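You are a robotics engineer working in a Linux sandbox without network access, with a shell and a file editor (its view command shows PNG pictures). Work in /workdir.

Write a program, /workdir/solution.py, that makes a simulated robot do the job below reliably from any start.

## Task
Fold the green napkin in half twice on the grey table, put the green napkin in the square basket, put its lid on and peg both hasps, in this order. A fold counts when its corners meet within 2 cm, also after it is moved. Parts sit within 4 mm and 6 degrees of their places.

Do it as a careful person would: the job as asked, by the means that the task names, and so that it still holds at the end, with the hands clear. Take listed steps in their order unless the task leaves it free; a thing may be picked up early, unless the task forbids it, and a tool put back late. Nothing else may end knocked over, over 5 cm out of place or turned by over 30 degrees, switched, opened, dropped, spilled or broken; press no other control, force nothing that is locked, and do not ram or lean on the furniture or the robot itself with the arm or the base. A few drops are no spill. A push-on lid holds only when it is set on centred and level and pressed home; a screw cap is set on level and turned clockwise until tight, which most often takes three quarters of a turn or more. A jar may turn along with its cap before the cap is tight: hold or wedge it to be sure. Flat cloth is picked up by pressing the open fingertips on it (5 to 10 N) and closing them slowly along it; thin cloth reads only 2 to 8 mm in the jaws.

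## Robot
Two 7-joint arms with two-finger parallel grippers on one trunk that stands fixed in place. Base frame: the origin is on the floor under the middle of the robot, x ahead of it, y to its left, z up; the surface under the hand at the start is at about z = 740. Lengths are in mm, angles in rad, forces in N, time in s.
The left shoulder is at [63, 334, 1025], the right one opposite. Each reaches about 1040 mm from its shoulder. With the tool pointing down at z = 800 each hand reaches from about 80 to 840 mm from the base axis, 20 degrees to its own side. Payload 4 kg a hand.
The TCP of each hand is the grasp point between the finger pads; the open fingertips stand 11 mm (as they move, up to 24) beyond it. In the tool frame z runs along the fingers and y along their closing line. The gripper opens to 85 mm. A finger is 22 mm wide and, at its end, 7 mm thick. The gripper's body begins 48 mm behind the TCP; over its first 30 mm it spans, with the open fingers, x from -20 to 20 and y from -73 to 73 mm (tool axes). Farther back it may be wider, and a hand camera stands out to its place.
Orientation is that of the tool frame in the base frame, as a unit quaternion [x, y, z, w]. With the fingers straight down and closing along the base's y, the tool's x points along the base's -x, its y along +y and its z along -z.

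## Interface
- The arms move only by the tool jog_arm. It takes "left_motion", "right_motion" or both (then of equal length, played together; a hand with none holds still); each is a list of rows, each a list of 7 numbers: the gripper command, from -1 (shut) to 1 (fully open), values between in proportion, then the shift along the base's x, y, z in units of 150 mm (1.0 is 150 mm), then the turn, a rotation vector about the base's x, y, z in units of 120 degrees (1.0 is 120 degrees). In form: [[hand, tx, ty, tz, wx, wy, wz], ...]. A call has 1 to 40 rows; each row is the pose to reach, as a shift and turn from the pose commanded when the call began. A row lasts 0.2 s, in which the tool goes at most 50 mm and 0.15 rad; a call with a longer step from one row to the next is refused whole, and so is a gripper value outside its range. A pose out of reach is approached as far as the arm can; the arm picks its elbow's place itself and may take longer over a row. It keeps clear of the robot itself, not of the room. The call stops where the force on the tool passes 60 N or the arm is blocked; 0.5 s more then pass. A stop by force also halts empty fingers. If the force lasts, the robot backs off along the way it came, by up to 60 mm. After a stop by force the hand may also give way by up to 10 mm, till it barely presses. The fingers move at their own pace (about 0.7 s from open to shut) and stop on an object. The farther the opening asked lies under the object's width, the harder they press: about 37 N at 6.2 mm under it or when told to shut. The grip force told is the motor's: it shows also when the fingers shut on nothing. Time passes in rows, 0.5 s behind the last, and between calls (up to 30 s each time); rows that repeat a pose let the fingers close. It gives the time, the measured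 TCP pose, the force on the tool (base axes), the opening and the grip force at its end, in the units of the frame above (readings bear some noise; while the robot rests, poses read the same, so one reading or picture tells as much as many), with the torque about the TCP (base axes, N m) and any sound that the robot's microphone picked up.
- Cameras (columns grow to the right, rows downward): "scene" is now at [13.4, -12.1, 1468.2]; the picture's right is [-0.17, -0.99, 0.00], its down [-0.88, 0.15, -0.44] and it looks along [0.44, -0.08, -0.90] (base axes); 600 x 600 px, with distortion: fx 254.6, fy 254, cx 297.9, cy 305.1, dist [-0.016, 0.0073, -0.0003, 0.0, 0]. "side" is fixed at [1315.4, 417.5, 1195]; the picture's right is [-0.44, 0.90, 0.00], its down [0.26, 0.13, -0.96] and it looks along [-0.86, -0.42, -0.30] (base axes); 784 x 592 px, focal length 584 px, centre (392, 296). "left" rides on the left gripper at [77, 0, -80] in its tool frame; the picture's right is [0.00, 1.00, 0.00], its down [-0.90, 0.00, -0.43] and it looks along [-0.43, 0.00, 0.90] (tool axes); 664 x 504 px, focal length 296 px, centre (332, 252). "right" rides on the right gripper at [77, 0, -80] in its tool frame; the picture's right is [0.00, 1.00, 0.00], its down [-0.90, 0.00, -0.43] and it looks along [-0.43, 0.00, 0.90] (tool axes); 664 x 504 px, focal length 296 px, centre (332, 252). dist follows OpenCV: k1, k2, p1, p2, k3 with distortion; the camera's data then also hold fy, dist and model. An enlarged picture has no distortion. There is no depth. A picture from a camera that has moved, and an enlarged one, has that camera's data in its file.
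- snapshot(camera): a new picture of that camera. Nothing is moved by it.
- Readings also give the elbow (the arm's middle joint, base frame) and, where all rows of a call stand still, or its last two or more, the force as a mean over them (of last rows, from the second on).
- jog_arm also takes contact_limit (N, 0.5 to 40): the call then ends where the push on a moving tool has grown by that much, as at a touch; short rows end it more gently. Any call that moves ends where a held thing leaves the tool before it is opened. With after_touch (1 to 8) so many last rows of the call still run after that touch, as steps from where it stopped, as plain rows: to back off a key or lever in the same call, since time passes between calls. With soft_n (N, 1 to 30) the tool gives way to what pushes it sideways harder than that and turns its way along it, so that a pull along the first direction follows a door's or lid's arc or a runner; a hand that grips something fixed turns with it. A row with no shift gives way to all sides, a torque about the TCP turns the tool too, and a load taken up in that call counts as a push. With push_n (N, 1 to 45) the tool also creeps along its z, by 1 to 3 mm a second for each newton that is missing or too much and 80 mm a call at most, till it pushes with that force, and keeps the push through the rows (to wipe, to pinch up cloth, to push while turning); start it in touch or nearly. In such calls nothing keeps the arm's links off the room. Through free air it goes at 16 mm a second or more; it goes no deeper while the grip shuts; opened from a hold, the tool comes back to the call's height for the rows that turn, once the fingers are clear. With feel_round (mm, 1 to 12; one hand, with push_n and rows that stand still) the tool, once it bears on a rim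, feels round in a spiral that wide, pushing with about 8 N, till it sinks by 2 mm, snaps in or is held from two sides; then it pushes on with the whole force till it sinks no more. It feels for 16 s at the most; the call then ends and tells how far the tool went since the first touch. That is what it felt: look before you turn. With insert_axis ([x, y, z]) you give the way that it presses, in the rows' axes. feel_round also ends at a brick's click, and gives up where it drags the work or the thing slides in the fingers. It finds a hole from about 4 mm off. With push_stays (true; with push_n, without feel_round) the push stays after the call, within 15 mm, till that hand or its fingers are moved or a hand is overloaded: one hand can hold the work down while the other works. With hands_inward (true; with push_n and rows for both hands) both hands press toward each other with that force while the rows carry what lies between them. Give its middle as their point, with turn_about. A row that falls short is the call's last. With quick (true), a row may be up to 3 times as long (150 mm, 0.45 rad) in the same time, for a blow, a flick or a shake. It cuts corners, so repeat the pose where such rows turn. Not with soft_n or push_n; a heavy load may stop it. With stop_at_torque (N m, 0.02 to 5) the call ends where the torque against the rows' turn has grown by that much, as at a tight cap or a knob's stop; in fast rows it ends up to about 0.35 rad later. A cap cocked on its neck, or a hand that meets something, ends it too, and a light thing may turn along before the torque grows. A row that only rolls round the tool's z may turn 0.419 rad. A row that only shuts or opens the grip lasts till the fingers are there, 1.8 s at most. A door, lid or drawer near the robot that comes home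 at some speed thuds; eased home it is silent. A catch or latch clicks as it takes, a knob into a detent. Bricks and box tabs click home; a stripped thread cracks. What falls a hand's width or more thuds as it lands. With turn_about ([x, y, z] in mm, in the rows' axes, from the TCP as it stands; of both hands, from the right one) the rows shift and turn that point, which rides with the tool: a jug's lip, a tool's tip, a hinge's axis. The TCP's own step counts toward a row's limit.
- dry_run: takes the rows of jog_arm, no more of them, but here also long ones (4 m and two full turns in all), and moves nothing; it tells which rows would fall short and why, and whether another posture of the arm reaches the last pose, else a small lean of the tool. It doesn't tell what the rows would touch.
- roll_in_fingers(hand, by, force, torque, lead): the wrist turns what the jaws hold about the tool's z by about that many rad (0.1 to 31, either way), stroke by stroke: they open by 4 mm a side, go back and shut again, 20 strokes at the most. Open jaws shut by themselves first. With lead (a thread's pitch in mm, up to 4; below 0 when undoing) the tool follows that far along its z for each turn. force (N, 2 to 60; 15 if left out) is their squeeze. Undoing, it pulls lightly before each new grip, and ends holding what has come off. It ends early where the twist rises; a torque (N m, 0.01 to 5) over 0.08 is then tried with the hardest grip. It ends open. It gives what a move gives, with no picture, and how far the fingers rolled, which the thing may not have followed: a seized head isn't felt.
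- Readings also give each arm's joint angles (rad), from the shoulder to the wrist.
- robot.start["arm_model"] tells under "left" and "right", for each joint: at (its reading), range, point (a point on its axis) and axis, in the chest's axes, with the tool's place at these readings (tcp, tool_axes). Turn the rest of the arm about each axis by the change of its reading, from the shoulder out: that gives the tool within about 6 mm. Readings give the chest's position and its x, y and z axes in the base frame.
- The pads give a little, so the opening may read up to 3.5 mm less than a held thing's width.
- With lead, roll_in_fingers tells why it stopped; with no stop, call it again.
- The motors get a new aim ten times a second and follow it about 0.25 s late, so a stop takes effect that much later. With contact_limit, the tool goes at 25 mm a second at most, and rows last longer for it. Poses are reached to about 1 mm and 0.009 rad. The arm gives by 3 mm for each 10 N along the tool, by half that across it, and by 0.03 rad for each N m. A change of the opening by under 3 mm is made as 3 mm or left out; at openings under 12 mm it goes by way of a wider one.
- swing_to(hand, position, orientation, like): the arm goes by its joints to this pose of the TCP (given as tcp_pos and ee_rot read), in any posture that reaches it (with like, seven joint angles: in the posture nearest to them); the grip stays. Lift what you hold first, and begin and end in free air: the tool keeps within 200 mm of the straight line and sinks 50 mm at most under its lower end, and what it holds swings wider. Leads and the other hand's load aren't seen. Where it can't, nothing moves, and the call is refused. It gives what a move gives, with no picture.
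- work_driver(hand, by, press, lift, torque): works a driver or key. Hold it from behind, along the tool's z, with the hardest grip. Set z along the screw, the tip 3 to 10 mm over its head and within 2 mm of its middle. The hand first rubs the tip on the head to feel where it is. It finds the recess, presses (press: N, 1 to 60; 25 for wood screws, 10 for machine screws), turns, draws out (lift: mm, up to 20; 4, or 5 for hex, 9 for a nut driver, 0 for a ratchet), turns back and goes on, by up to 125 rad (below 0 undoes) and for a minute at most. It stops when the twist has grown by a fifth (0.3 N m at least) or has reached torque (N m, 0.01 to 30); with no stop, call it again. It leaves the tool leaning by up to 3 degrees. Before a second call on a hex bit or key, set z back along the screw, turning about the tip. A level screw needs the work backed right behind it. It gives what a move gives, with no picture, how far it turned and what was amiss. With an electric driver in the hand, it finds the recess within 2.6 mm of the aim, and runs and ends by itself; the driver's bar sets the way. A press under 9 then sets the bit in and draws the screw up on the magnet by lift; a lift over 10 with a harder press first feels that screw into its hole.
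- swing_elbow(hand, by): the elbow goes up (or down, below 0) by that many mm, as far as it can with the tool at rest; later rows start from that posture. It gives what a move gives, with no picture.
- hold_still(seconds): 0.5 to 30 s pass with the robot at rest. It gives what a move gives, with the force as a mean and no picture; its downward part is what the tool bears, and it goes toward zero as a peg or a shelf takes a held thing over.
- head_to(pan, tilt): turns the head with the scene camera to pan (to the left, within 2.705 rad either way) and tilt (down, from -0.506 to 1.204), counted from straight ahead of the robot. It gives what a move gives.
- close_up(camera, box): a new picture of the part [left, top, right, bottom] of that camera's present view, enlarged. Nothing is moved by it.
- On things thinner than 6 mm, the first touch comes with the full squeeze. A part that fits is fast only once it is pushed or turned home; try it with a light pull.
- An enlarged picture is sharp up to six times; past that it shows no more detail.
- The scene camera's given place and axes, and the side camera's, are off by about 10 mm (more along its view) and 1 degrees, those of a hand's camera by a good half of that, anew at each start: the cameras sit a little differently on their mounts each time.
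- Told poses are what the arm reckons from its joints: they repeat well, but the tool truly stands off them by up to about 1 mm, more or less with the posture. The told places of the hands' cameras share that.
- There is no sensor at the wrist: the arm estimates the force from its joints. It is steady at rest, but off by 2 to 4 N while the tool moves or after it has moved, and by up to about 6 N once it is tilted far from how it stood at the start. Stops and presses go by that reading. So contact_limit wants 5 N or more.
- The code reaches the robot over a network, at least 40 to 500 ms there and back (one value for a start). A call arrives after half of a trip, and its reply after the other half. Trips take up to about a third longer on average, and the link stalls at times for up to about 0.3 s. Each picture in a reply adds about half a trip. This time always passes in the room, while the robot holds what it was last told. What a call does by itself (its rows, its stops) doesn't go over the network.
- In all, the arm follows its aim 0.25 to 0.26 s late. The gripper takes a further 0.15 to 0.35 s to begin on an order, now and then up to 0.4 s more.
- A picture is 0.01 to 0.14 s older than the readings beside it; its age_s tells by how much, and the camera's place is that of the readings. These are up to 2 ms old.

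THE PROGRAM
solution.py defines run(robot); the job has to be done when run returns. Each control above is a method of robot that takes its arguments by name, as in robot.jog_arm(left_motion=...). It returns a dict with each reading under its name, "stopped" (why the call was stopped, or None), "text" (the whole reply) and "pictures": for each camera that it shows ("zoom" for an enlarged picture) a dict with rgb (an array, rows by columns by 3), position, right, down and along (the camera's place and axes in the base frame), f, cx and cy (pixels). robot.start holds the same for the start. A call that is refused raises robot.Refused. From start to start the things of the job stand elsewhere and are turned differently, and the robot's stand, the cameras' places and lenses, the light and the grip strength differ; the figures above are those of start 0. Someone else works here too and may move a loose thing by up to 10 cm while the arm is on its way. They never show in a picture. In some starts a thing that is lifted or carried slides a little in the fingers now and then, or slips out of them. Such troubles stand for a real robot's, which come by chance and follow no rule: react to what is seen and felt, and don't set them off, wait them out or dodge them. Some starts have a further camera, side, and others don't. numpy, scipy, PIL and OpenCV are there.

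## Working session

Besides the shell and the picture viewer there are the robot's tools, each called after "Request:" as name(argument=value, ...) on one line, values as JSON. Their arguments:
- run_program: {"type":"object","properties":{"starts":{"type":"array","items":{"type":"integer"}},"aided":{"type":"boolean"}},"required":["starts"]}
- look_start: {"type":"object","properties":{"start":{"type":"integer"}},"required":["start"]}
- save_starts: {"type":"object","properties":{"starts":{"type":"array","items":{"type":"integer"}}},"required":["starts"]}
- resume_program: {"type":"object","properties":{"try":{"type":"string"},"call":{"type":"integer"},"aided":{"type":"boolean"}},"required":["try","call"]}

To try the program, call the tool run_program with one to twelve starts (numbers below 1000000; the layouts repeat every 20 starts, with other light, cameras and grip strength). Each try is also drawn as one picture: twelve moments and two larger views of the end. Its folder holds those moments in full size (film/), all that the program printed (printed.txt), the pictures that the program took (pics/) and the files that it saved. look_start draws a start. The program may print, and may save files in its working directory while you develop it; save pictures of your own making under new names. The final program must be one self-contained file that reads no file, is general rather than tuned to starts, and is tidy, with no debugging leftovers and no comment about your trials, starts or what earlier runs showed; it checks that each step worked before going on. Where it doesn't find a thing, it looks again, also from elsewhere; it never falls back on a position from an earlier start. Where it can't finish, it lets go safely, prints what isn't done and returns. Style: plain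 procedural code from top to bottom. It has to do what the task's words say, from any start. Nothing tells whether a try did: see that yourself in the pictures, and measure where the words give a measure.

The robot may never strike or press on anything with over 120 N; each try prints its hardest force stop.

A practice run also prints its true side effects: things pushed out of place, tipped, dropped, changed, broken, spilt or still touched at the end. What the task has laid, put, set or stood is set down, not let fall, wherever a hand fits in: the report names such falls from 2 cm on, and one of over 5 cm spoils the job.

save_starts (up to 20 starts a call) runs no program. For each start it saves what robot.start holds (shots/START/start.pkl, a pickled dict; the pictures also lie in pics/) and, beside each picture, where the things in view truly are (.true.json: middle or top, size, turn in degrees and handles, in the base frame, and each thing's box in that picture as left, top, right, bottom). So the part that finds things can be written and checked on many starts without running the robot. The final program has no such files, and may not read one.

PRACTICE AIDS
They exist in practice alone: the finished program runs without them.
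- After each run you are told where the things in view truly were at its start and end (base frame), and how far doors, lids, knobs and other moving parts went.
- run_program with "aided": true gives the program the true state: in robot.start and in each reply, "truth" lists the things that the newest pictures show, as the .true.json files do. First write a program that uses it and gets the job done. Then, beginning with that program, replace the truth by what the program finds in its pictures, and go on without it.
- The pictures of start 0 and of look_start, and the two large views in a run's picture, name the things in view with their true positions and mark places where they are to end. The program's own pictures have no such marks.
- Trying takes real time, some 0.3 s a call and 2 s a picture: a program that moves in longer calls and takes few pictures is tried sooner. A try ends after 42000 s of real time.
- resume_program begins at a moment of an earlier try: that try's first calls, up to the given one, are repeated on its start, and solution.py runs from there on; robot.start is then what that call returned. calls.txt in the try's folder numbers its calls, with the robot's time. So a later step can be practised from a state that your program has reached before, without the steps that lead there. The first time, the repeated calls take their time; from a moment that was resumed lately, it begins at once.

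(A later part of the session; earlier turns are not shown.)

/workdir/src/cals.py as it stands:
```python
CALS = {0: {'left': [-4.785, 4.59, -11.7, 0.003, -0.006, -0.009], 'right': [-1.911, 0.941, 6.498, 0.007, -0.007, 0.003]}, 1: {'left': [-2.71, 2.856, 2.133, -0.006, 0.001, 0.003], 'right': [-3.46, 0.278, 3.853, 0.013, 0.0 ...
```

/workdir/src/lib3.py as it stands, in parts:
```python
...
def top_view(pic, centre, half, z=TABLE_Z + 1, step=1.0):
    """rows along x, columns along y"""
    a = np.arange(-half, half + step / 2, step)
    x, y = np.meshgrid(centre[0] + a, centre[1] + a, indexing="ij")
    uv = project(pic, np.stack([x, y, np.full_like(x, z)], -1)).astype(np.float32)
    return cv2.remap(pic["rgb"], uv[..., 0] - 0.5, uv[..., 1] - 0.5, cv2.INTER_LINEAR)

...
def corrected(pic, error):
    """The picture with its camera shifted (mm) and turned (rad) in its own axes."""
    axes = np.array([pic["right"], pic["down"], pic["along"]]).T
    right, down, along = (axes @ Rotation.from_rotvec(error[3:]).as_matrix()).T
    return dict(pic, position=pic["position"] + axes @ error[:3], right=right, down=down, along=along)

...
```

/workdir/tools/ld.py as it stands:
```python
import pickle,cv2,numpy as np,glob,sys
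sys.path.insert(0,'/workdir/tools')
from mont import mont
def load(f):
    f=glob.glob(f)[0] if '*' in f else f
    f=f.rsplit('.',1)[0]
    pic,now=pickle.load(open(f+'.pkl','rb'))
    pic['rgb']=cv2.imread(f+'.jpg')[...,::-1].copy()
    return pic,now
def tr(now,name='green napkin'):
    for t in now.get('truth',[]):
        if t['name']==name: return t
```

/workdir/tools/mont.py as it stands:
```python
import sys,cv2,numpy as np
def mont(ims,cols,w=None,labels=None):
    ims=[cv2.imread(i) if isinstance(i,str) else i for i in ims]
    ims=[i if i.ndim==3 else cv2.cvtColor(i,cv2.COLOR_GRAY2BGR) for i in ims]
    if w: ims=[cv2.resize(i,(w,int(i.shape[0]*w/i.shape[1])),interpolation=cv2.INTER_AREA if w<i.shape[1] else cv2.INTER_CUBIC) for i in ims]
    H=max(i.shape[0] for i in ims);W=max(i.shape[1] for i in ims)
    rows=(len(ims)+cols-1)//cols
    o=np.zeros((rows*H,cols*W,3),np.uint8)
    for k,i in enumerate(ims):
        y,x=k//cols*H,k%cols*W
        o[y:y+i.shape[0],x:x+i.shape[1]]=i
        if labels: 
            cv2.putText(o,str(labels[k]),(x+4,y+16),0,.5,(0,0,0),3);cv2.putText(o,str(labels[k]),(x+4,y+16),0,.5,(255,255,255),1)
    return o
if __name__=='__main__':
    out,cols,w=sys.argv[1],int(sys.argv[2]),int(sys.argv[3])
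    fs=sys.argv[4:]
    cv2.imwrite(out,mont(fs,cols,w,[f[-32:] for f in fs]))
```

View /workdir/v/a.png

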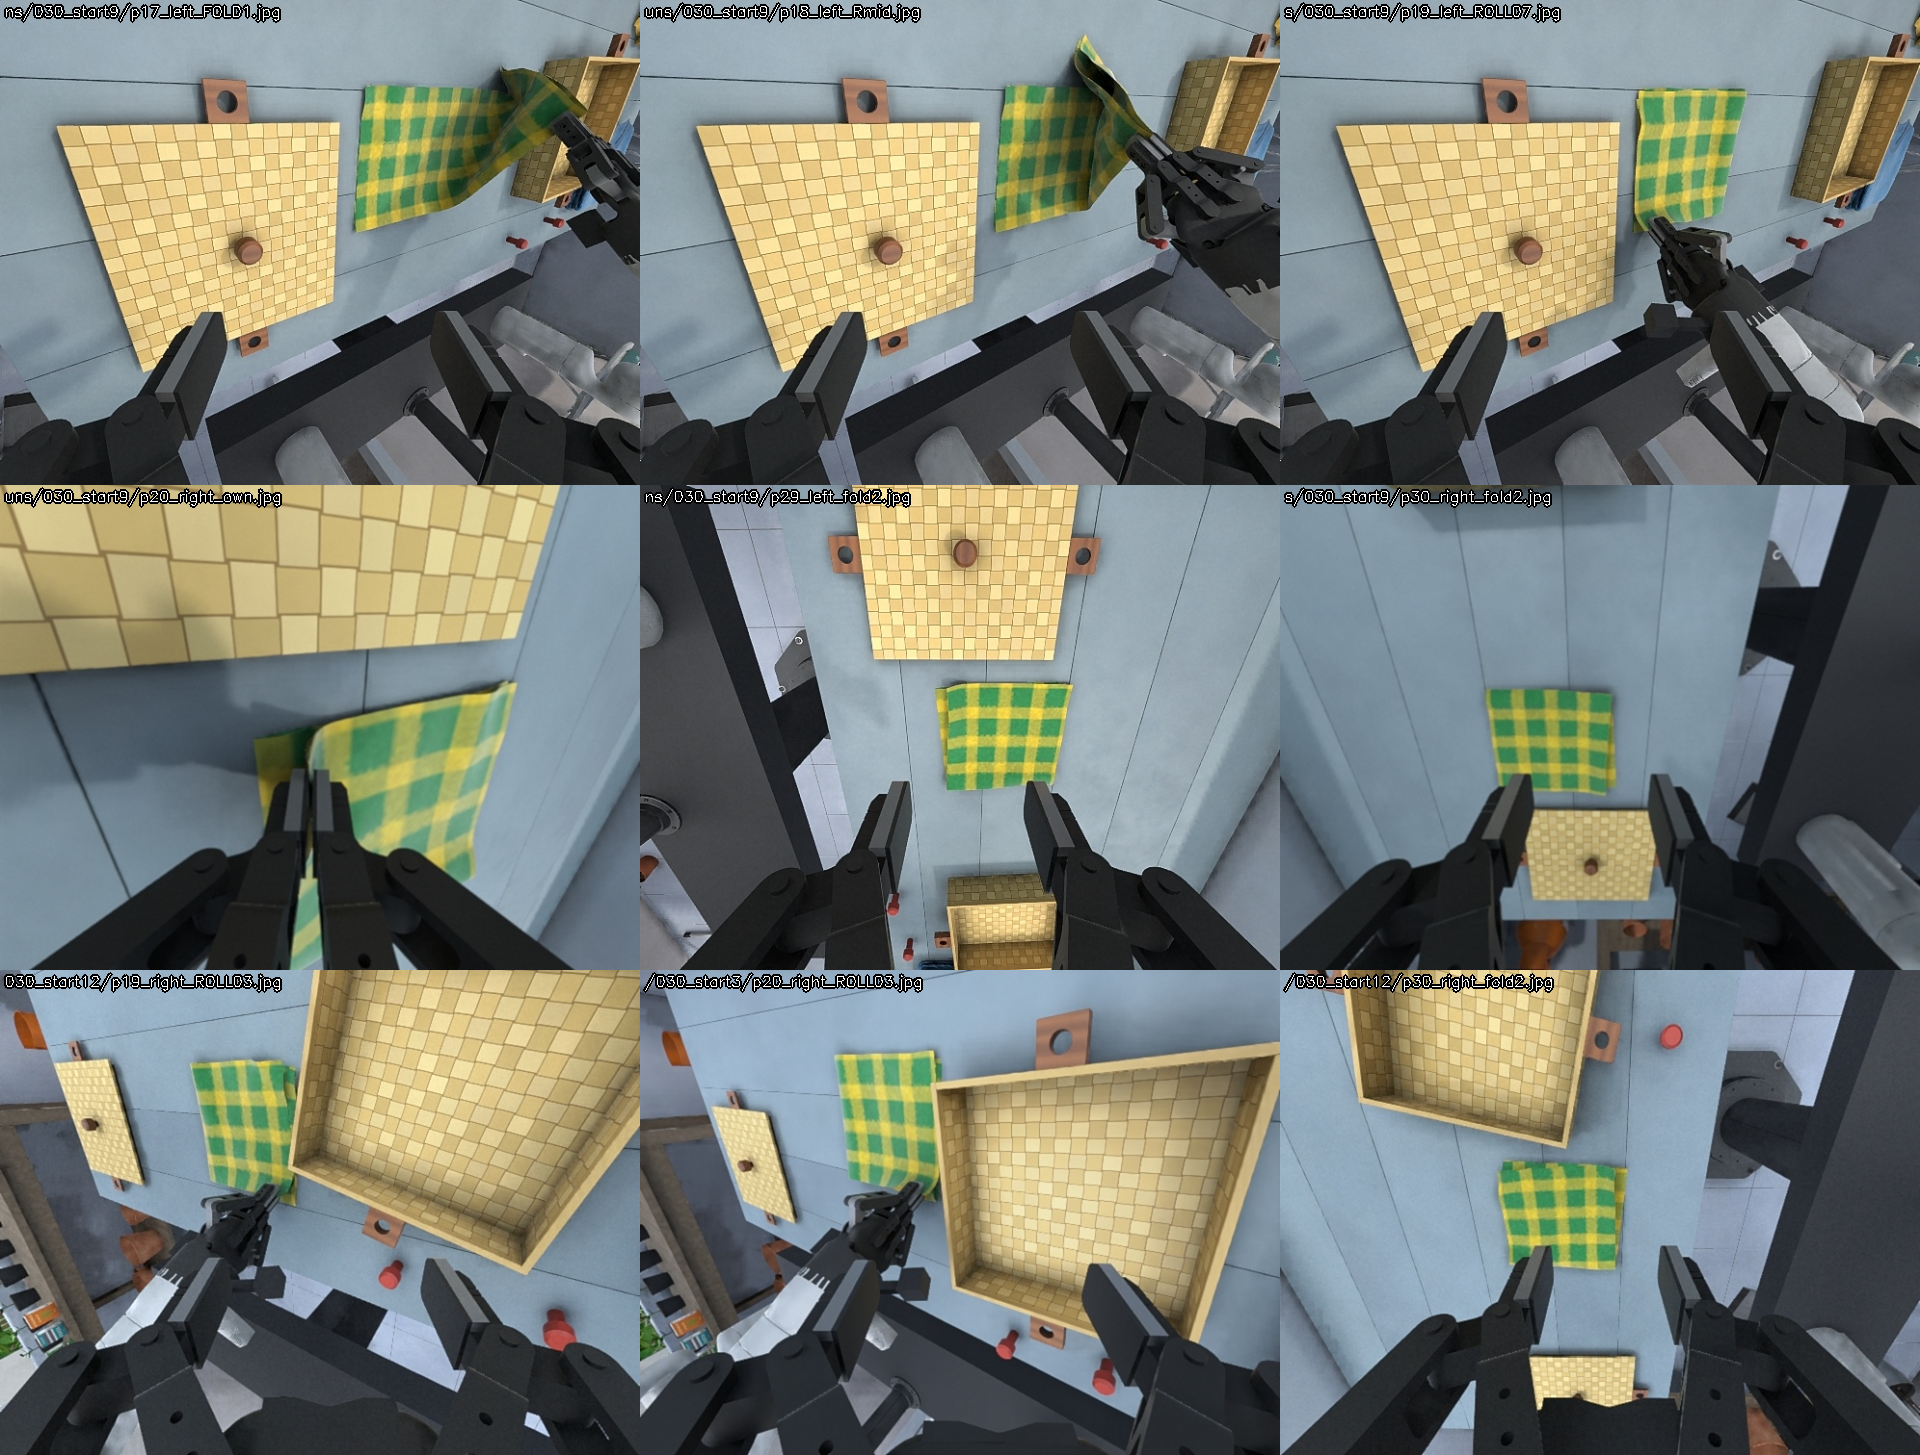

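```bash
cd /workdir && grep -v "^ *p[0-9]" runs/029_start0/log.txt | cut -c1-200 | sed -n 18,60p; ls runs/029_start0/*.jpg | xargs -n1 basename | tr '\n' ' '; ls runs/028_start0/*.jpg | xargs -n1 basename | tr '\n' ' '; ls runs/025_start0/*.jpg | xargs -n1 basename | tr '\n' ' '
```

```text
stretch t=81.6 wall=817 l [775.2, 187.5, 1112.4] F[-1, -6, 0] w2.1 g37 q3 -0.8 q7 1.2 | r [774.9, -143.5, 1111.9] F[0, 3, -1] w2.3 g7 q3 0.0 q7 -1.8
span 320
laid t=85.6 wall=875 l [403.3, 184.5, 769.0] F[-4, -4, 0] w2.1 g36 q3 -0.6 q7 0.4 | r [403.9, -138.8, 770.0] F[-1, 1, 2] w2.3 g7 q3 -0.0 q7 -2.0
MISFIT [-11.  -8. -16. -12.] stray 3.4 ears [ 3. 13. 16.  1.] area 0.934 [[647.0, 195.0], [660.0, -155.0], [318.0, -171.0], [301.0, 175.0]]
EARS [2, 18, 4, 0]
gathered t=106.5 wall=1002 l [471.0, 165.1, 765.8] F[0, -1, 9] w2.1 g37 q3 -0.1 q7 -2.0 | r [481.6, -143.5, 765.5] F[0, 1, 8] w2.1 g37 q3 -0.5 q7 0.7
PINCH t=106.5 wall=1002 l [471.0, 165.1, 765.8] F[0, -1, 9] w2.1 g37 q3 -0.1 q7 -2.0 | r [481.6, -143.5, 765.5] F[0, 1, 8] w2.1 g37 q3 -0.5 q7 0.7
## 1shut t=106 2.1/37 2.1/37 [[630, 191, 741], [314, 180, 741], [330, -175, 741], [626, -146, 741]] 758.0
## 1half t=108 2.1/37 2.1/37 [[573, 186, 741], [371, 179, 741], [390, -169, 742], [568, -147, 741]] 850.0
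## 1hang t=112 2.1/37 2.1/37 [[686, -144, 776], [687, -121, 772], [334, -109, 778], [344, -125, 779]] 947.0
## 1laid t=115 2.1/37 2.1/36 [[684, -9, 742], [683, -10, 741], [326, 3, 741], [332, -8, 741]] 768.0
## FOLD1 t=121 49.9/0 49.9/0 [[683, -9, 742], [682, -9, 741], [326, 4, 741], [332, -7, 741]] 758.0
MISFIT [ -8.  -7.  -3. -12.] stray 2.3 ears [-3.  3.  7.  1.] area 0.933 [[678.0, 163.0], [684.0, -9.0], [329.0, -11.0], [329.0, 156.0]]
gathered t=127.7 wall=1234 l [505.2, 135.0, 765.7] F[2, -2, 10] w2.3 g37 q3 -0.1 q7 -2.0 | r [507.5, 15.3, 766.2] F[1, 2, 8] w2.8 g37 q3 -0.0 q7 -2.2
PINCH t=127.7 wall=1234 l [505.2, 135.0, 765.7] F[2, -2, 10] w2.3 g37 q3 -0.1 q7 -2.0 | r [507.5, 15.3, 766.2] F[1, 2, 8] w2.8 g37 q3 -0.0 q7 -2.2
## 2shut t=128 2.3/37 2.8/37 [[661, -9, 741], [664, -8, 741], [349, -2, 741], [355, -7, 741]] 763.0
SHORT right [6.26 0.01] [506.  13. 864.] [0.634, 0.756, -0.014, 1.361, -0.014, 1.016, -2.194]
## 2half t=129 2.3/37 2.3/37 [[601, -1, 741], [604, 1, 741], [391, 1, 741], [394, -1, 741]] 857.0
## 2hang t=131 2.3/37 2.3/36 [[734, -71, 775], [726, -68, 771], [717, -74, 773], [709, -71, 777]] 950.0
## 2laid t=135 2.3/37 2.3/37 [[590, -80, 761], [598, -77, 753], [594, -74, 751], [575, -75, 752]] 772.0
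## FOLD2 t=140 50.4/0 50.4/0 [[591, -81, 759], [599, -77, 751], [595, -74, 749], [577, -75, 751]] 761.0
MISFIT [-4.  1.  6. -2.] stray 2.6 ears [10.  7.  4.  6.] area 0.989 [[593.0, 99.0], [601.0, -80.0], [415.0, -87.0], [418.0, 90.0]]
gathered t=147.0 wall=1491 l [442.2, 65.1, 765.2] F[-2, -3, 8] w3.2 g37 q3 0.1 q7 -2.2 | r [440.8, -61.8, 765.7] F[-2, 2, 8] w8.7 g34 q3 0.1 q7 -2.2
PINCH t=147.0 wall=1491 l [442.2, 65.1, 765.2] F[-2, -3, 8] w3.2 g37 q3 0.1 q7 -2.2 | r [440.8, -61.8, 765.7] F[-2, 2, 8] w8.7 g34 q3 0.1 q7 -2.2
## Tshut t=147 3.2/37 8.7/34 [[580, -98, 751], [615, -70, 752], [611, -69, 749], [592, -70, 750]] 762.0
stopped stopped in row 5 (right hand): the held thing left the tool; the commanded pose is now the measured one
p01_left_.jpg p02_left_knob.jpg p03_left_.jpg p04_right_.jpg p05_left_top.jpg p06_right_top.jpg p07_left_top.jpg p08_right_top.jpg p09_left_top.jpg p10_right_top.jpg p11_right_1shut.jpg p12_right_1half.jpg p13_right_1hang.jpg p14_right_1laid.jpg p15_left_fold1.jpg p16_right_fold1.jpg p17_right_FOLD1.jpg p18_right_2shut.jpg p19_right_2half.jpg p20_right_2hang.jpg p21_right_2laid.jpg p22_left_fold2.jpg p23_right_fold2.jpg p24_right_FOLD2.jpg p25_right_Tshut.jpg p01_left_.jpg p02_left_knob.jpg p03_left_.jpg p04_right_.jpg p05_left_top.jpg p06_right_top.jpg p07_left_top.jpg p08_right_top.jpg p09_left_top.jpg p10_right_top.jpg p11_right_1shut.jpg p12_right_1half.jpg p13_right_1hang.jpg p14_right_1laid.jpg p15_left_fold1.jpg p16_right_fold1.jpg p17_right_FOLD1.jpg p18_right_0Abefore.jpg p19_right_0Agath.jpg p20_right_0Ashut.jpg p21_right_0Ahalf.jpg p22_right_1Bbefore.jpg p23_right_1Bgath.jpg p24_right_1Bshut.jpg p25_right_1Bhalf.jpg p26_right_2Cbefore.jpg p27_right_2Cgath.jpg p28_right_2Cshut.jpg p29_right_2Chalf.jpg p30_right_3Dbefore.jpg p31_right_3Dgath.jpg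 p32_right_3Dshut.jpg p33_right_3Dhalf.jpg p34_right_4Ebefore.jpg p35_right_4Egath.jpg p36_right_4Eshut.jpg p37_right_4Ehalf.jpg p38_right_5Fbefore.jpg p39_right_5Fgath.jpg p40_right_5Fshut.jpg p41_right_5Fhalf.jpg p01_left_cal.jpg p02_right_cal.jpg p03_left_cal.jpg p04_right_cal.jpg p05_left_cal.jpg p06_right_cal.jpg p07_left_cal.jpg p08_right_cal.jpg p09_left_.jpg p10_left_knob.jpg p11_left_.jpg p12_right_.jpg p13_left_top.jpg p14_right_top.jpg p15_left_top.jpg p16_right_top.jpg p17_left_top.jpg p18_right_top.jpg p19_left_top.jpg p20_right_top.jpg p21_left_1shut.jpg p22_left_1half.jpg p23_left_1hang.jpg p24_left_1laid.jpg p25_left_fold1.jpg p26_right_fold1.jpg p27_right_2shut.jpg p28_right_2half.jpg p29_right_2hang.jpg p30_right_2laid.jpg p31_left_fold2.jpg p32_right_fold2.jpg p33_right_Tshut.jpg p34_right_Thang.jpg p35_right_Tover.jpg p36_right_Tlaid.jpg p37_right_end.jpg 
```

```bash
cd /workdir && cat > tools/p1.py <<'E'
import sys,glob,re,os
sys.path.insert(0,'/workdir/tools')
from ld import *
from scipy.spatial.transform import Rotation
np.set_printoptions(precision=0,suppress=True,linewidth=200)
for run in sys.argv[1:]:
  for d in sorted(glob.glob(f'/workdir/runs/{run}_start*'),key=lambda d:int(d.split('start')[1])):
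    fs=sorted(glob.glob(d+'/p*.pkl'),key=lambda f:int(re.search(r'/p(\d+)_',f)[1]))
    for i,f in enumerate(fs):
        if not f.endswith('_1shut.pkl'): continue
        n0,n1=(pickle.load(open(g,'rb'))[1] for g in (fs[i-1],f))
        laid=[g for g in fs[i:] if g.endswith('1laid.pkl')]
        if not laid or not tr(n0) or not tr(n1): continue
        n2=pickle.load(open(laid[0],'rb'))[1]
        if not tr(n2): continue
        c0,c1,c2=(np.array(tr(n)['own_corners'])[:,:2] for n in (n0,n1,n2))
        out=[]
        for h in ('left','right'):
            p=np.array(n1[h+'_tcp_pos'])[:2]
            ij=np.argsort(np.linalg.norm(c0-p,axis=1))[:2]; a,b=sorted(ij,key=lambda k:-c0[k,0])
            u=(c0[a]-c0[b])/np.linalg.norm(c0[a]-c0[b])
            ln=np.array(n2['left_tcp_pos'])[:2]-np.array(n2['right_tcp_pos'])[:2]; ln/=np.linalg.norm(ln); w=np.array([ln[1],-ln[0]])
            if abs(w[0])<.5: w=-w
            s=c2[a]-c2[b]
            out.append('%s %d%d L%3.0f off%4.0f in%3.0f df%3.0f dn%3.0f | skew%4.0f lat%4.0f'%(h[0],a,b,np.linalg.norm(c0[a]-c0[b]),(p-(c0[a]+c0[b])/2)@u,abs(np.cross(np.r_[u,0],np.r_[p-c0[a],0])[2]),(c0[a]-c1[a])@u,(c1[b]-c0[b])@u,s@w,s@ln))
        print(run,'%2s'%d.split('start')[1],'   '.join(out))
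E
python tools/p1.py 022 024 025 028 029 030
```

```text
022 19 l 23 L339 off  -4 in 11 df 18 dn 18 | skew-194 lat  62   r 10 L353 off  -2 in 15 df 19 dn 22 | skew -29 lat  -7
025  0 l 23 L337 off -14 in 23 df 23 dn  6 | skew  -3 lat  -2   r 10 L351 off  -2 in 19 df 20 dn 20 | skew   1 lat  -3
025  3 l 23 L347 off  -3 in 14 df 19 dn 19 | skew   2 lat   2   r 10 L349 off  -4 in 18 df 20 dn 20 | skew  -2 lat  -1
025  4 l 23 L328 off -13 in 12 df 18 dn  7 | skew  -9 lat   7   r 10 L353 off   1 in 19 df 19 dn 22 | skew   2 lat  -3
025  6 l 30 L342 off   2 in 12 df 21 dn 21 | skew  -1 lat -12   r 21 L355 off  -2 in 12 df 19 dn 18 | skew  -2 lat  -5
025  8 l 01 L333 off -14 in 10 df 19 dn  7 | skew  -4 lat   2   r 32 L351 off  -0 in 15 df 19 dn 19 | skew  -3 lat   2
025  9 l 30 L346 off  -9 in 13 df 10 dn 30 | skew -40 lat -25   r 21 L352 off  -5 in 13 df 22 dn 12 | skew  -1 lat -28
025 12 l 01 L355 off   3 in 17 df 22 dn 20 | skew  -1 lat  -2   r 32 L321 off  17 in 11 df  7 dn 21 | skew  -1 lat   8
025 13 l 30 L351 off  -0 in 13 df 20 dn 22 | skew  -1 lat  -7   r 21 L351 off  -3 in 21 df 19 dn 16 | skew  -2 lat  -2
025 16 l 01 L354 off  -3 in 17 df 21 dn 19 | skew  -1 lat  11   r 32 L303 off   3 in  3 df 12 dn  7 | skew -14 lat  32
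025 19 l 23 L351 off   5 in 11 df 17 dn 24 | skew  -5 lat   8   r 10 L354 off   1 in 16 df 18 dn 19 | skew  -4 lat   6
028  0 l 23 L356 off  -7 in 13 df 24 dn 17 | skew  -1 lat  -0   r 10 L343 off  -4 in 19 df 17 dn 17 | skew  -1 lat  -3
028  1 l 01 L352 off   8 in 19 df 15 dn 23 | skew   1 lat   2   r 32 L335 off  11 in 10 df 17 dn 21 | skew  -4 lat  10
028  3 l 23 L326 off -14 in  3 df 20 dn 14 | skew   2 lat   2   r 10 L352 off  -2 in 19 df 20 dn 20 | skew   0 lat  -1
028  4 l 23 L344 off  -8 in 14 df  8 dn 24 | skew -46 lat -13   r 10 L334 off  -6 in 22 df 19 dn  7 | skew   5 lat -18
028  6 l 23 L352 off   3 in 14 df 17 dn 21 | skew  -1 lat   2   r 10 L355 off   2 in 20 df 18 dn 20 | skew  -7 lat   0
028  8 l 23 L345 off   9 in 13 df 25 dn 12 | skew  38 lat  19   r 10 L352 off   2 in 17 df 16 dn 19 | skew  -7 lat  21
028  9 l 30 L352 off  -3 in 16 df 22 dn 21 | skew   1 lat -12   r 21 L354 off  -1 in 17 df 20 dn 19 | skew   2 lat  -7
028 10 l 30 L328 off  10 in  1 df 20 dn 18 | skew  14 lat -29   r 21 L350 off  -2 in 18 df 21 dn 16 | skew   3 lat  -2
028 12 l 01 L348 off   6 in 16 df 16 dn 19 | skew   0 lat  -1   r 32 L329 off  15 in  6 df 14 dn 23 | skew   9 lat  31
028 13 l 01 L349 off  -3 in 18 df 17 dn 12 | skew  -9 lat  -4   r 32 L316 off  -0 in  7 df 18 dn 10 | skew   5 lat -22
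028 16 l 01 L352 off   6 in 16 df 18 dn 22 | skew  -0 lat   3   r 32 L346 off   1 in 20 df 15 dn 22 | skew  -5 lat  -1
028 19 l 23 L335 off -11 in  8 df 21 dn 15 | skew -14 lat  19   r 10 L343 off  -7 in 22 df 22 dn 39 | skew -11 lat   8
029  0 l 01 L348 off  -4 in 21 df 18 dn 14 | skew   1 lat   1   r 32 L334 off   5 in  5 df 18 dn 19 | skew -11 lat   6
029  3 l 30 L353 off   2 in 17 df 19 dn 23 | skew -36 lat -28   r 21 L358 off   5 in 19 df 19 dn 22 | skew-132 lat 272
029  4 l 30 L335 off   5 in  8 df 13 dn 54 | skew -14 lat -44   r 21 L348 off  -2 in 19 df 19 dn 13 | skew -10 lat -23
029  6 l 23 L350 off   3 in 14 df 15 dn 22 | skew   0 lat   7   r 10 L351 off  -1 in 15 df 16 dn 20 | skew -16 lat   5
029  8 l 30 L346 off  -7 in 15 df 18 dn 37 | skew -27 lat -22   r 21 L351 off  -3 in 15 df 18 dn 16 | skew  -3 lat -24
029  9 l 23 L344 off   4 in 11 df 38 dn 14 | skew -10 lat  35   r 10 L350 off   6 in 15 df 12 dn 35 | skew   1 lat   5
029 10 l 01 L326 off  -3 in 10 df 24 dn 30 | skew   7 lat  15   r 32 L330 off  15 in 12 df 10 dn 24 | skew  -4 lat  11
029 13 l 01 L351 off  -1 in 14 df 17 dn 18 | skew  -1 lat  -5   r 32 L334 off  10 in 11 df 20 dn 17 | skew  19 lat  21
029 16 l 30 L318 off  -1 in  7 df 21 dn -2 | skew  -2 lat  -3   r 21 L351 off  -4 in 17 df 22 dn 15 | skew   0 lat  -5
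029 19 l 30 L342 off   1 in 18 df 17 dn 16 | skew  -3 lat -19   r 21 L357 off  -5 in 16 df 21 dn 19 | skew  -1 lat  -9
030  0 l 23 L336 off -14 in 20 df 17 dn 17 | skew  44 lat -13   r 10 L350 off  -0 in 19 df 20 dn 17 | skew  -4 lat -18
030  1 l 01 L355 off  -1 in 17 df 20 dn 20 | skew  -0 lat   1   r 32 L297 off   7 in  4 df 18 dn  3 | skew  28 lat  32
030  3 l 30 L350 off  -3 in 16 df 21 dn 20 | skew   1 lat  -4   r 21 L354 off  -4 in 16 df 22 dn 14 | skew  -4 lat  -3
030  4 l 30 L336 off -11 in  9 df 24 dn  8 | skew  -1 lat  -9   r 21 L352 off  -1 in 18 df 19 dn 14 | skew  -1 lat  -2
030  8 l 01 L350 off  -0 in 15 df 17 dn 20 | skew  -1 lat   6   r 32 L349 off  -2 in 18 df 18 dn 20 | skew  -2 lat   5
030  9 l 23 L354 off  -4 in 13 df 22 dn 20 | skew  -2 lat   3   r 10 L353 off  -1 in 18 df 19 dn 20 | skew  -1 lat   1
030 12 l 23 L327 off   3 in 16 df  7 dn 20 | skew  -1 lat   6   r 10 L357 off  -2 in 19 df 20 dn 22 | skew   2 lat   2
030 16 l 30 L324 off  -1 in  4 df 13 dn 21 | skew  25 lat -37   r 21 L354 off  -3 in 19 df 22 dn 17 | skew   0 lat -20
030 19 l 23 L330 off  -2 in  7 df 26 dn 14 | skew  15 lat  36   r 10 L357 off   2 in 19 df 16 dn 21 | skew  -4 lat  21
```

```bash
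cd /workdir && cat > tools/ear2.py <<'E'
import sys,glob,re,os
sys.path.insert(0,'/workdir/tools')
from sv import *
exec(open('/workdir/src/cals.py').read())
run=sys.argv[1]; ims=[];labs=[]
for s in sys.argv[2:]:
    d=f'/workdir/runs/{run}_start{s}'; E={h:np.array(v) for h,v in CALS[int(s)%20].items()}
    fs=sorted(glob.glob(d+'/p*_left_top.jpg'),key=lambda f:int(re.search(r'/p(\d+)_',f)[1]))[:8]
    for f in fs:
        n=int(re.search(r'/p(\d+)_',f)[1])
        pl,nl=load(f); t=tr(nl); c=np.array(t['own_corners'][3],float)
        mid=(nl['left_tcp_pos'][1]+nl['right_tcp_pos'][1])/2
        h='left' if c[1]>mid else 'right'
        p=pl if h=='left' else load(d+'/p%02d_right_top.jpg'%(n+1))[0]
        v=top_view(corrected(p,E[h]),c[:2],50,step=0.42)[::-1,::-1,::-1].copy(); cv2.circle(v,(119,119),3,(0,0,255),-1)
        o=np.array(t['own_corners']); ims.append(v); labs.append('%s p%d z%d %d %d'%(s,n,c[2]-740,np.linalg.norm(o[3]-o[2]),np.linalg.norm(o[3]-o[0])))
    while len(ims)%8: ims.append(ims[0]*0); labs.append('')
cv2.imwrite('/workdir/v/a.png',mont(ims,8,238,labs))
E
python tools/ear2.py 030 0 4 12 13 16 19
```

```text
(no output)
```

View /workdir/v/a.png

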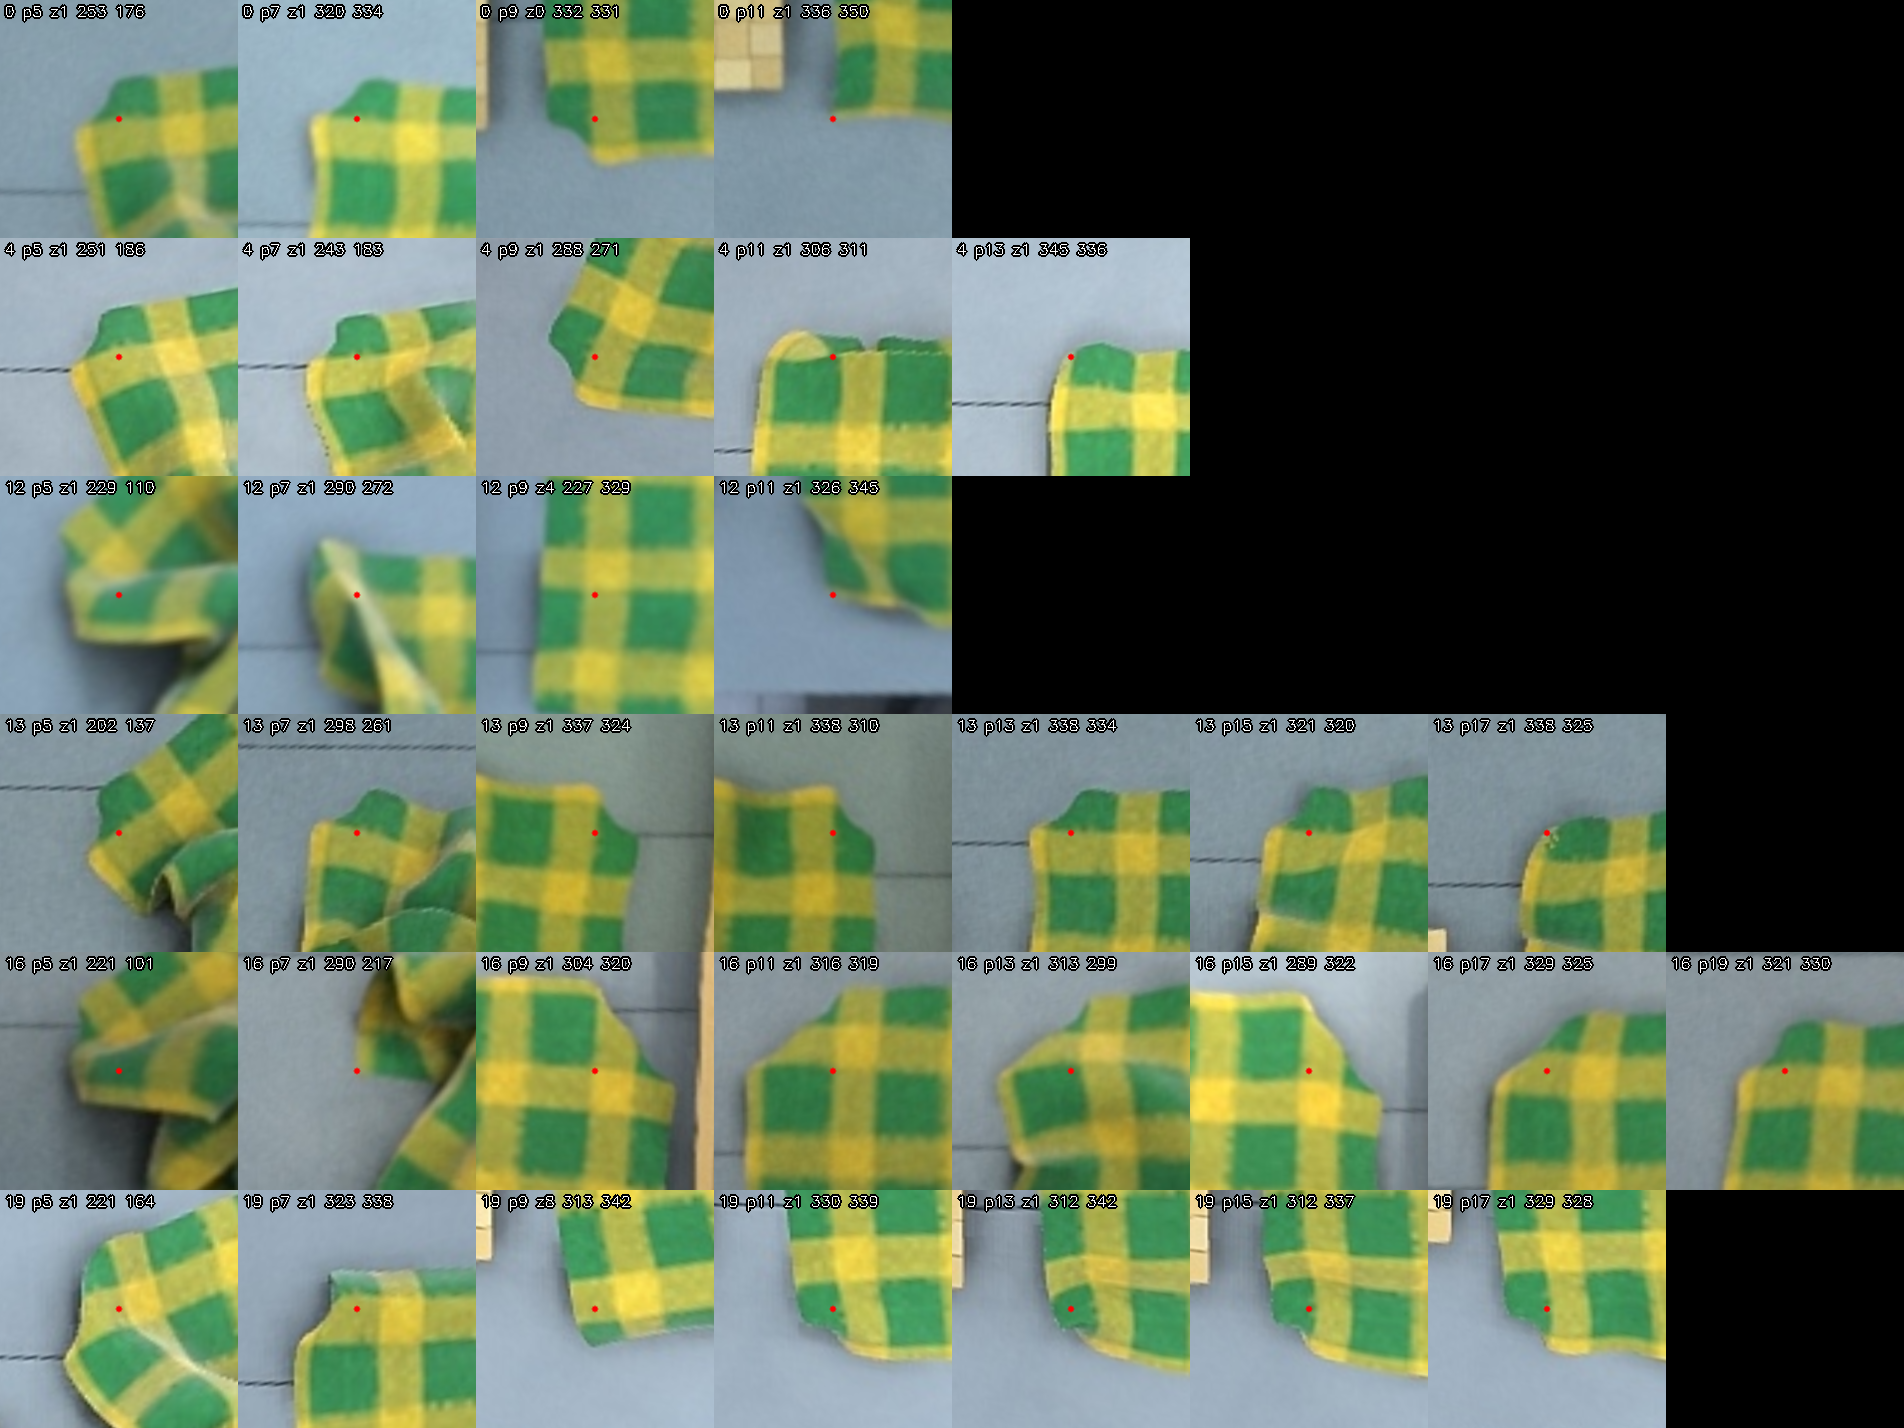

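```bash
cd /workdir && for d in 030_start16 030_start19 030_start1 028_start10 028_start12 028_start13 028_start19 029_start13 028_start3 029_start16 025_start4; do echo $d; grep -h -E "^## 1(shut|half|hang|laid)" runs/$d/log.txt | cut -c1-130; done; python tools/mont.py v/a.png 3 640 runs/030_start16/p*_1hang.jpg runs/030_start19/p*_1hang.jpg runs/030_start1/p*_1hang.jpg runs/028_start12/p*_1hang.jpg runs/028_start13/p*_1hang.jpg runs/029_start13/p*_1hang.jpg
```

```text
030_start16
## 1shut t=288 2.0/36 2.0/36 [[362, 329, 741], [343, -23, 742], [658, -35, 745], [650, 299, 741]] 759.0
## 1hang t=293 2.0/35 2.0/36 [[735, 316, 788], [737, -34, 770], [742, -52, 775], [732, 280, 767]] 947.0
## 1laid t=297 2.0/36 2.0/36 [[613, 318, 741], [638, -34, 741], [638, -54, 745], [638, 281, 741]] 767.0
030_start19
## 1shut t=216 2.0/24 2.0/25 [[329, -256, 742], [649, -250, 741], [641, 106, 741], [352, 83, 741]] 762.0
## 1hang t=222 2.0/25 2.0/25 [[344, -243, 771], [365, -253, 768], [720, -267, 799], [683, -266, 778]] 948.0
## 1laid t=226 2.0/25 2.0/26 [[338, -153, 741], [359, -157, 745], [714, -138, 742], [678, -153, 749]] 768.0
030_start1
## 1shut t=176 2.1/29 2.1/29 [[672, 175, 743], [365, 245, 741], [286, -98, 743], [561, -127, 746]] 760.0
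## 1hang t=182 2.1/28 2.1/28 [[711, -111, 773], [709, -90, 769], [359, -67, 770], [389, -87, 794]] 946.0
## 1laid t=186 2.1/29 2.1/28 [[708, 11, 745], [707, 11, 741], [356, 10, 741], [388, 38, 741]] 765.0
028_start10
## 1shut t=137 2.0/35 2.0/35 [[320, 207, 741], [329, -147, 742], [642, -139, 741], [610, 186, 741]] 762.0
## 1half t=139 2.0/35 2.0/35 [[378, 208, 741], [386, -141, 742], [586, -135, 741], [554, 185, 741]] 855.0
## 1hang t=142 2.0/35 2.0/35 [[692, -112, 771], [338, -131, 765], [338, -135, 769], [666, -120, 785]] 947.0
## 1laid t=145 2.0/35 2.0/35 [[688, -5, 741], [336, -6, 741], [334, -3, 744], [659, 9, 742]] 766.0
028_start12
## 1shut t=161 1.9/36 1.9/36 [[676, 307, 741], [364, 282, 741], [394, -72, 741], [682, -25, 741]] 759.0
## 1half t=163 1.9/36 1.9/36 [[624, 298, 741], [425, 285, 741], [451, -66, 741], [624, -32, 741]] 857.0
## 1hang t=167 1.9/36 1.9/35 [[734, -18, 773], [735, -12, 768], [379, -2, 770], [407, -2, 784]] 946.0
## 1laid t=171 1.9/36 1.9/36 [[730, 115, 742], [731, 115, 741], [376, 123, 741], [407, 133, 742]] 770.0
028_start13
## 1shut t=120 2.1/28 2.1/28 [[626, 222, 750], [306, 231, 741], [311, -93, 741], [598, -109, 741]] 759.0
## 1half t=122 2.1/28 2.1/28 [[567, 223, 749], [371, 229, 741], [374, -90, 741], [539, -107, 741]] 855.0
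## 1hang t=126 2.1/28 2.1/27 [[684, -97, 770], [689, -74, 772], [346, -97, 771], [349, -88, 784]] 947.0
## 1laid t=130 2.1/28 2.1/27 [[685, 23, 748], [689, 32, 741], [367, 39, 757], [345, 44, 744]] 766.0
028_start19
## 1shut t=118 2.0/25 2.0/25 [[368, -283, 741], [649, -258, 741], [642, 98, 741], [346, 55, 741]] 769.0
## 1half t=120 2.0/25 2.0/25 [[411, -274, 741], [581, -263, 741], [580, 93, 741], [408, 61, 741]] 860.0
## 1hang t=124 2.0/25 2.0/25 [[323, -264, 782], [334, -272, 774], [689, -271, 777], [663, -271, 786]] 950.0
## 1laid t=128 2.0/25 2.0/25 [[319, -115, 741], [327, -126, 742], [682, -128, 745], [663, -114, 752]] 771.0
029_start13
## 1shut t=121 2.1/28 2.1/25 [[670, 220, 752], [354, 236, 742], [341, -121, 741], [638, -107, 741]] 759.0
## 1half t=124 2.1/28 2.1/26 [[613, 221, 749], [412, 232, 742], [398, -121, 741], [582, -103, 741]] 852.0
## 1hang t=128 2.1/28 2.1/26 [[683, -104, 775], [690, -87, 773], [334, -83, 768], [351, -85, 782]] 949.0
## 1laid t=131 2.1/28 2.1/26 [[681, 26, 751], [686, 27, 741], [331, 26, 741], [352, 45, 742]] 768.0
028_start3
## 1shut t=114 1.9/36 1.9/36 [[291, -104, 741], [602, -79, 741], [577, 273, 741], [288, 232, 741]] 768.0
## 1half t=116 1.9/36 1.9/36 [[346, -96, 741], [538, -81, 741], [511, 267, 741], [346, 234, 741]] 858.0
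## 1hang t=120 1.9/36 1.9/36 [[323, -92, 767], [328, -92, 769], [678, -85, 779], [665, -88, 784]] 949.0
## 1laid t=123 1.9/36 1.9/36 [[323, 35, 741], [322, 35, 741], [673, 40, 746], [671, 38, 746]] 769.0
029_start16
## 1shut t=201 2.0/36 2.0/36 [[265, 295, 743], [297, -53, 750], [611, -31, 742], [564, 301, 741]] 765.0
## 1half t=203 2.0/35 2.0/36 [[329, 298, 742], [360, -44, 751], [554, -35, 743], [508, 296, 741]] 854.0
## 1hang t=207 2.0/36 2.0/36 [[676, 1, 769], [328, -19, 767], [321, -37, 770], [658, -6, 779]] 944.0
## 1laid t=210 2.0/36 2.0/36 [[675, 103, 741], [323, 102, 741], [318, 102, 743], [672, 101, 741]] 768.0
025_start4
## 1shut t=140 [[349, -67, 742], [659, -30, 741], [614, 323, 741], [315, 275, 741]] open 0.88 top 759.0 dist [303, 312, 344, 356, 
## 1half t=142 [[406, -62, 743], [597, -38, 741], [557, 314, 741], [363, 275, 741]] open 0.56 top 855.0 dist [193, 198, 340, 354, 
## 1hang t=146 [[330, -60, 769], [332, -67, 770], [684, -47, 772], [676, -48, 772]] open 0.09 top 945.0 dist [7, 8, 345, 346, 353,
## 1laid t=149 [[332, 62, 741], [329, 64, 743], [683, 62, 754], [676, 71, 750]] open 0.48 top 768.0 dist [4, 12, 344, 347, 351, 35
```

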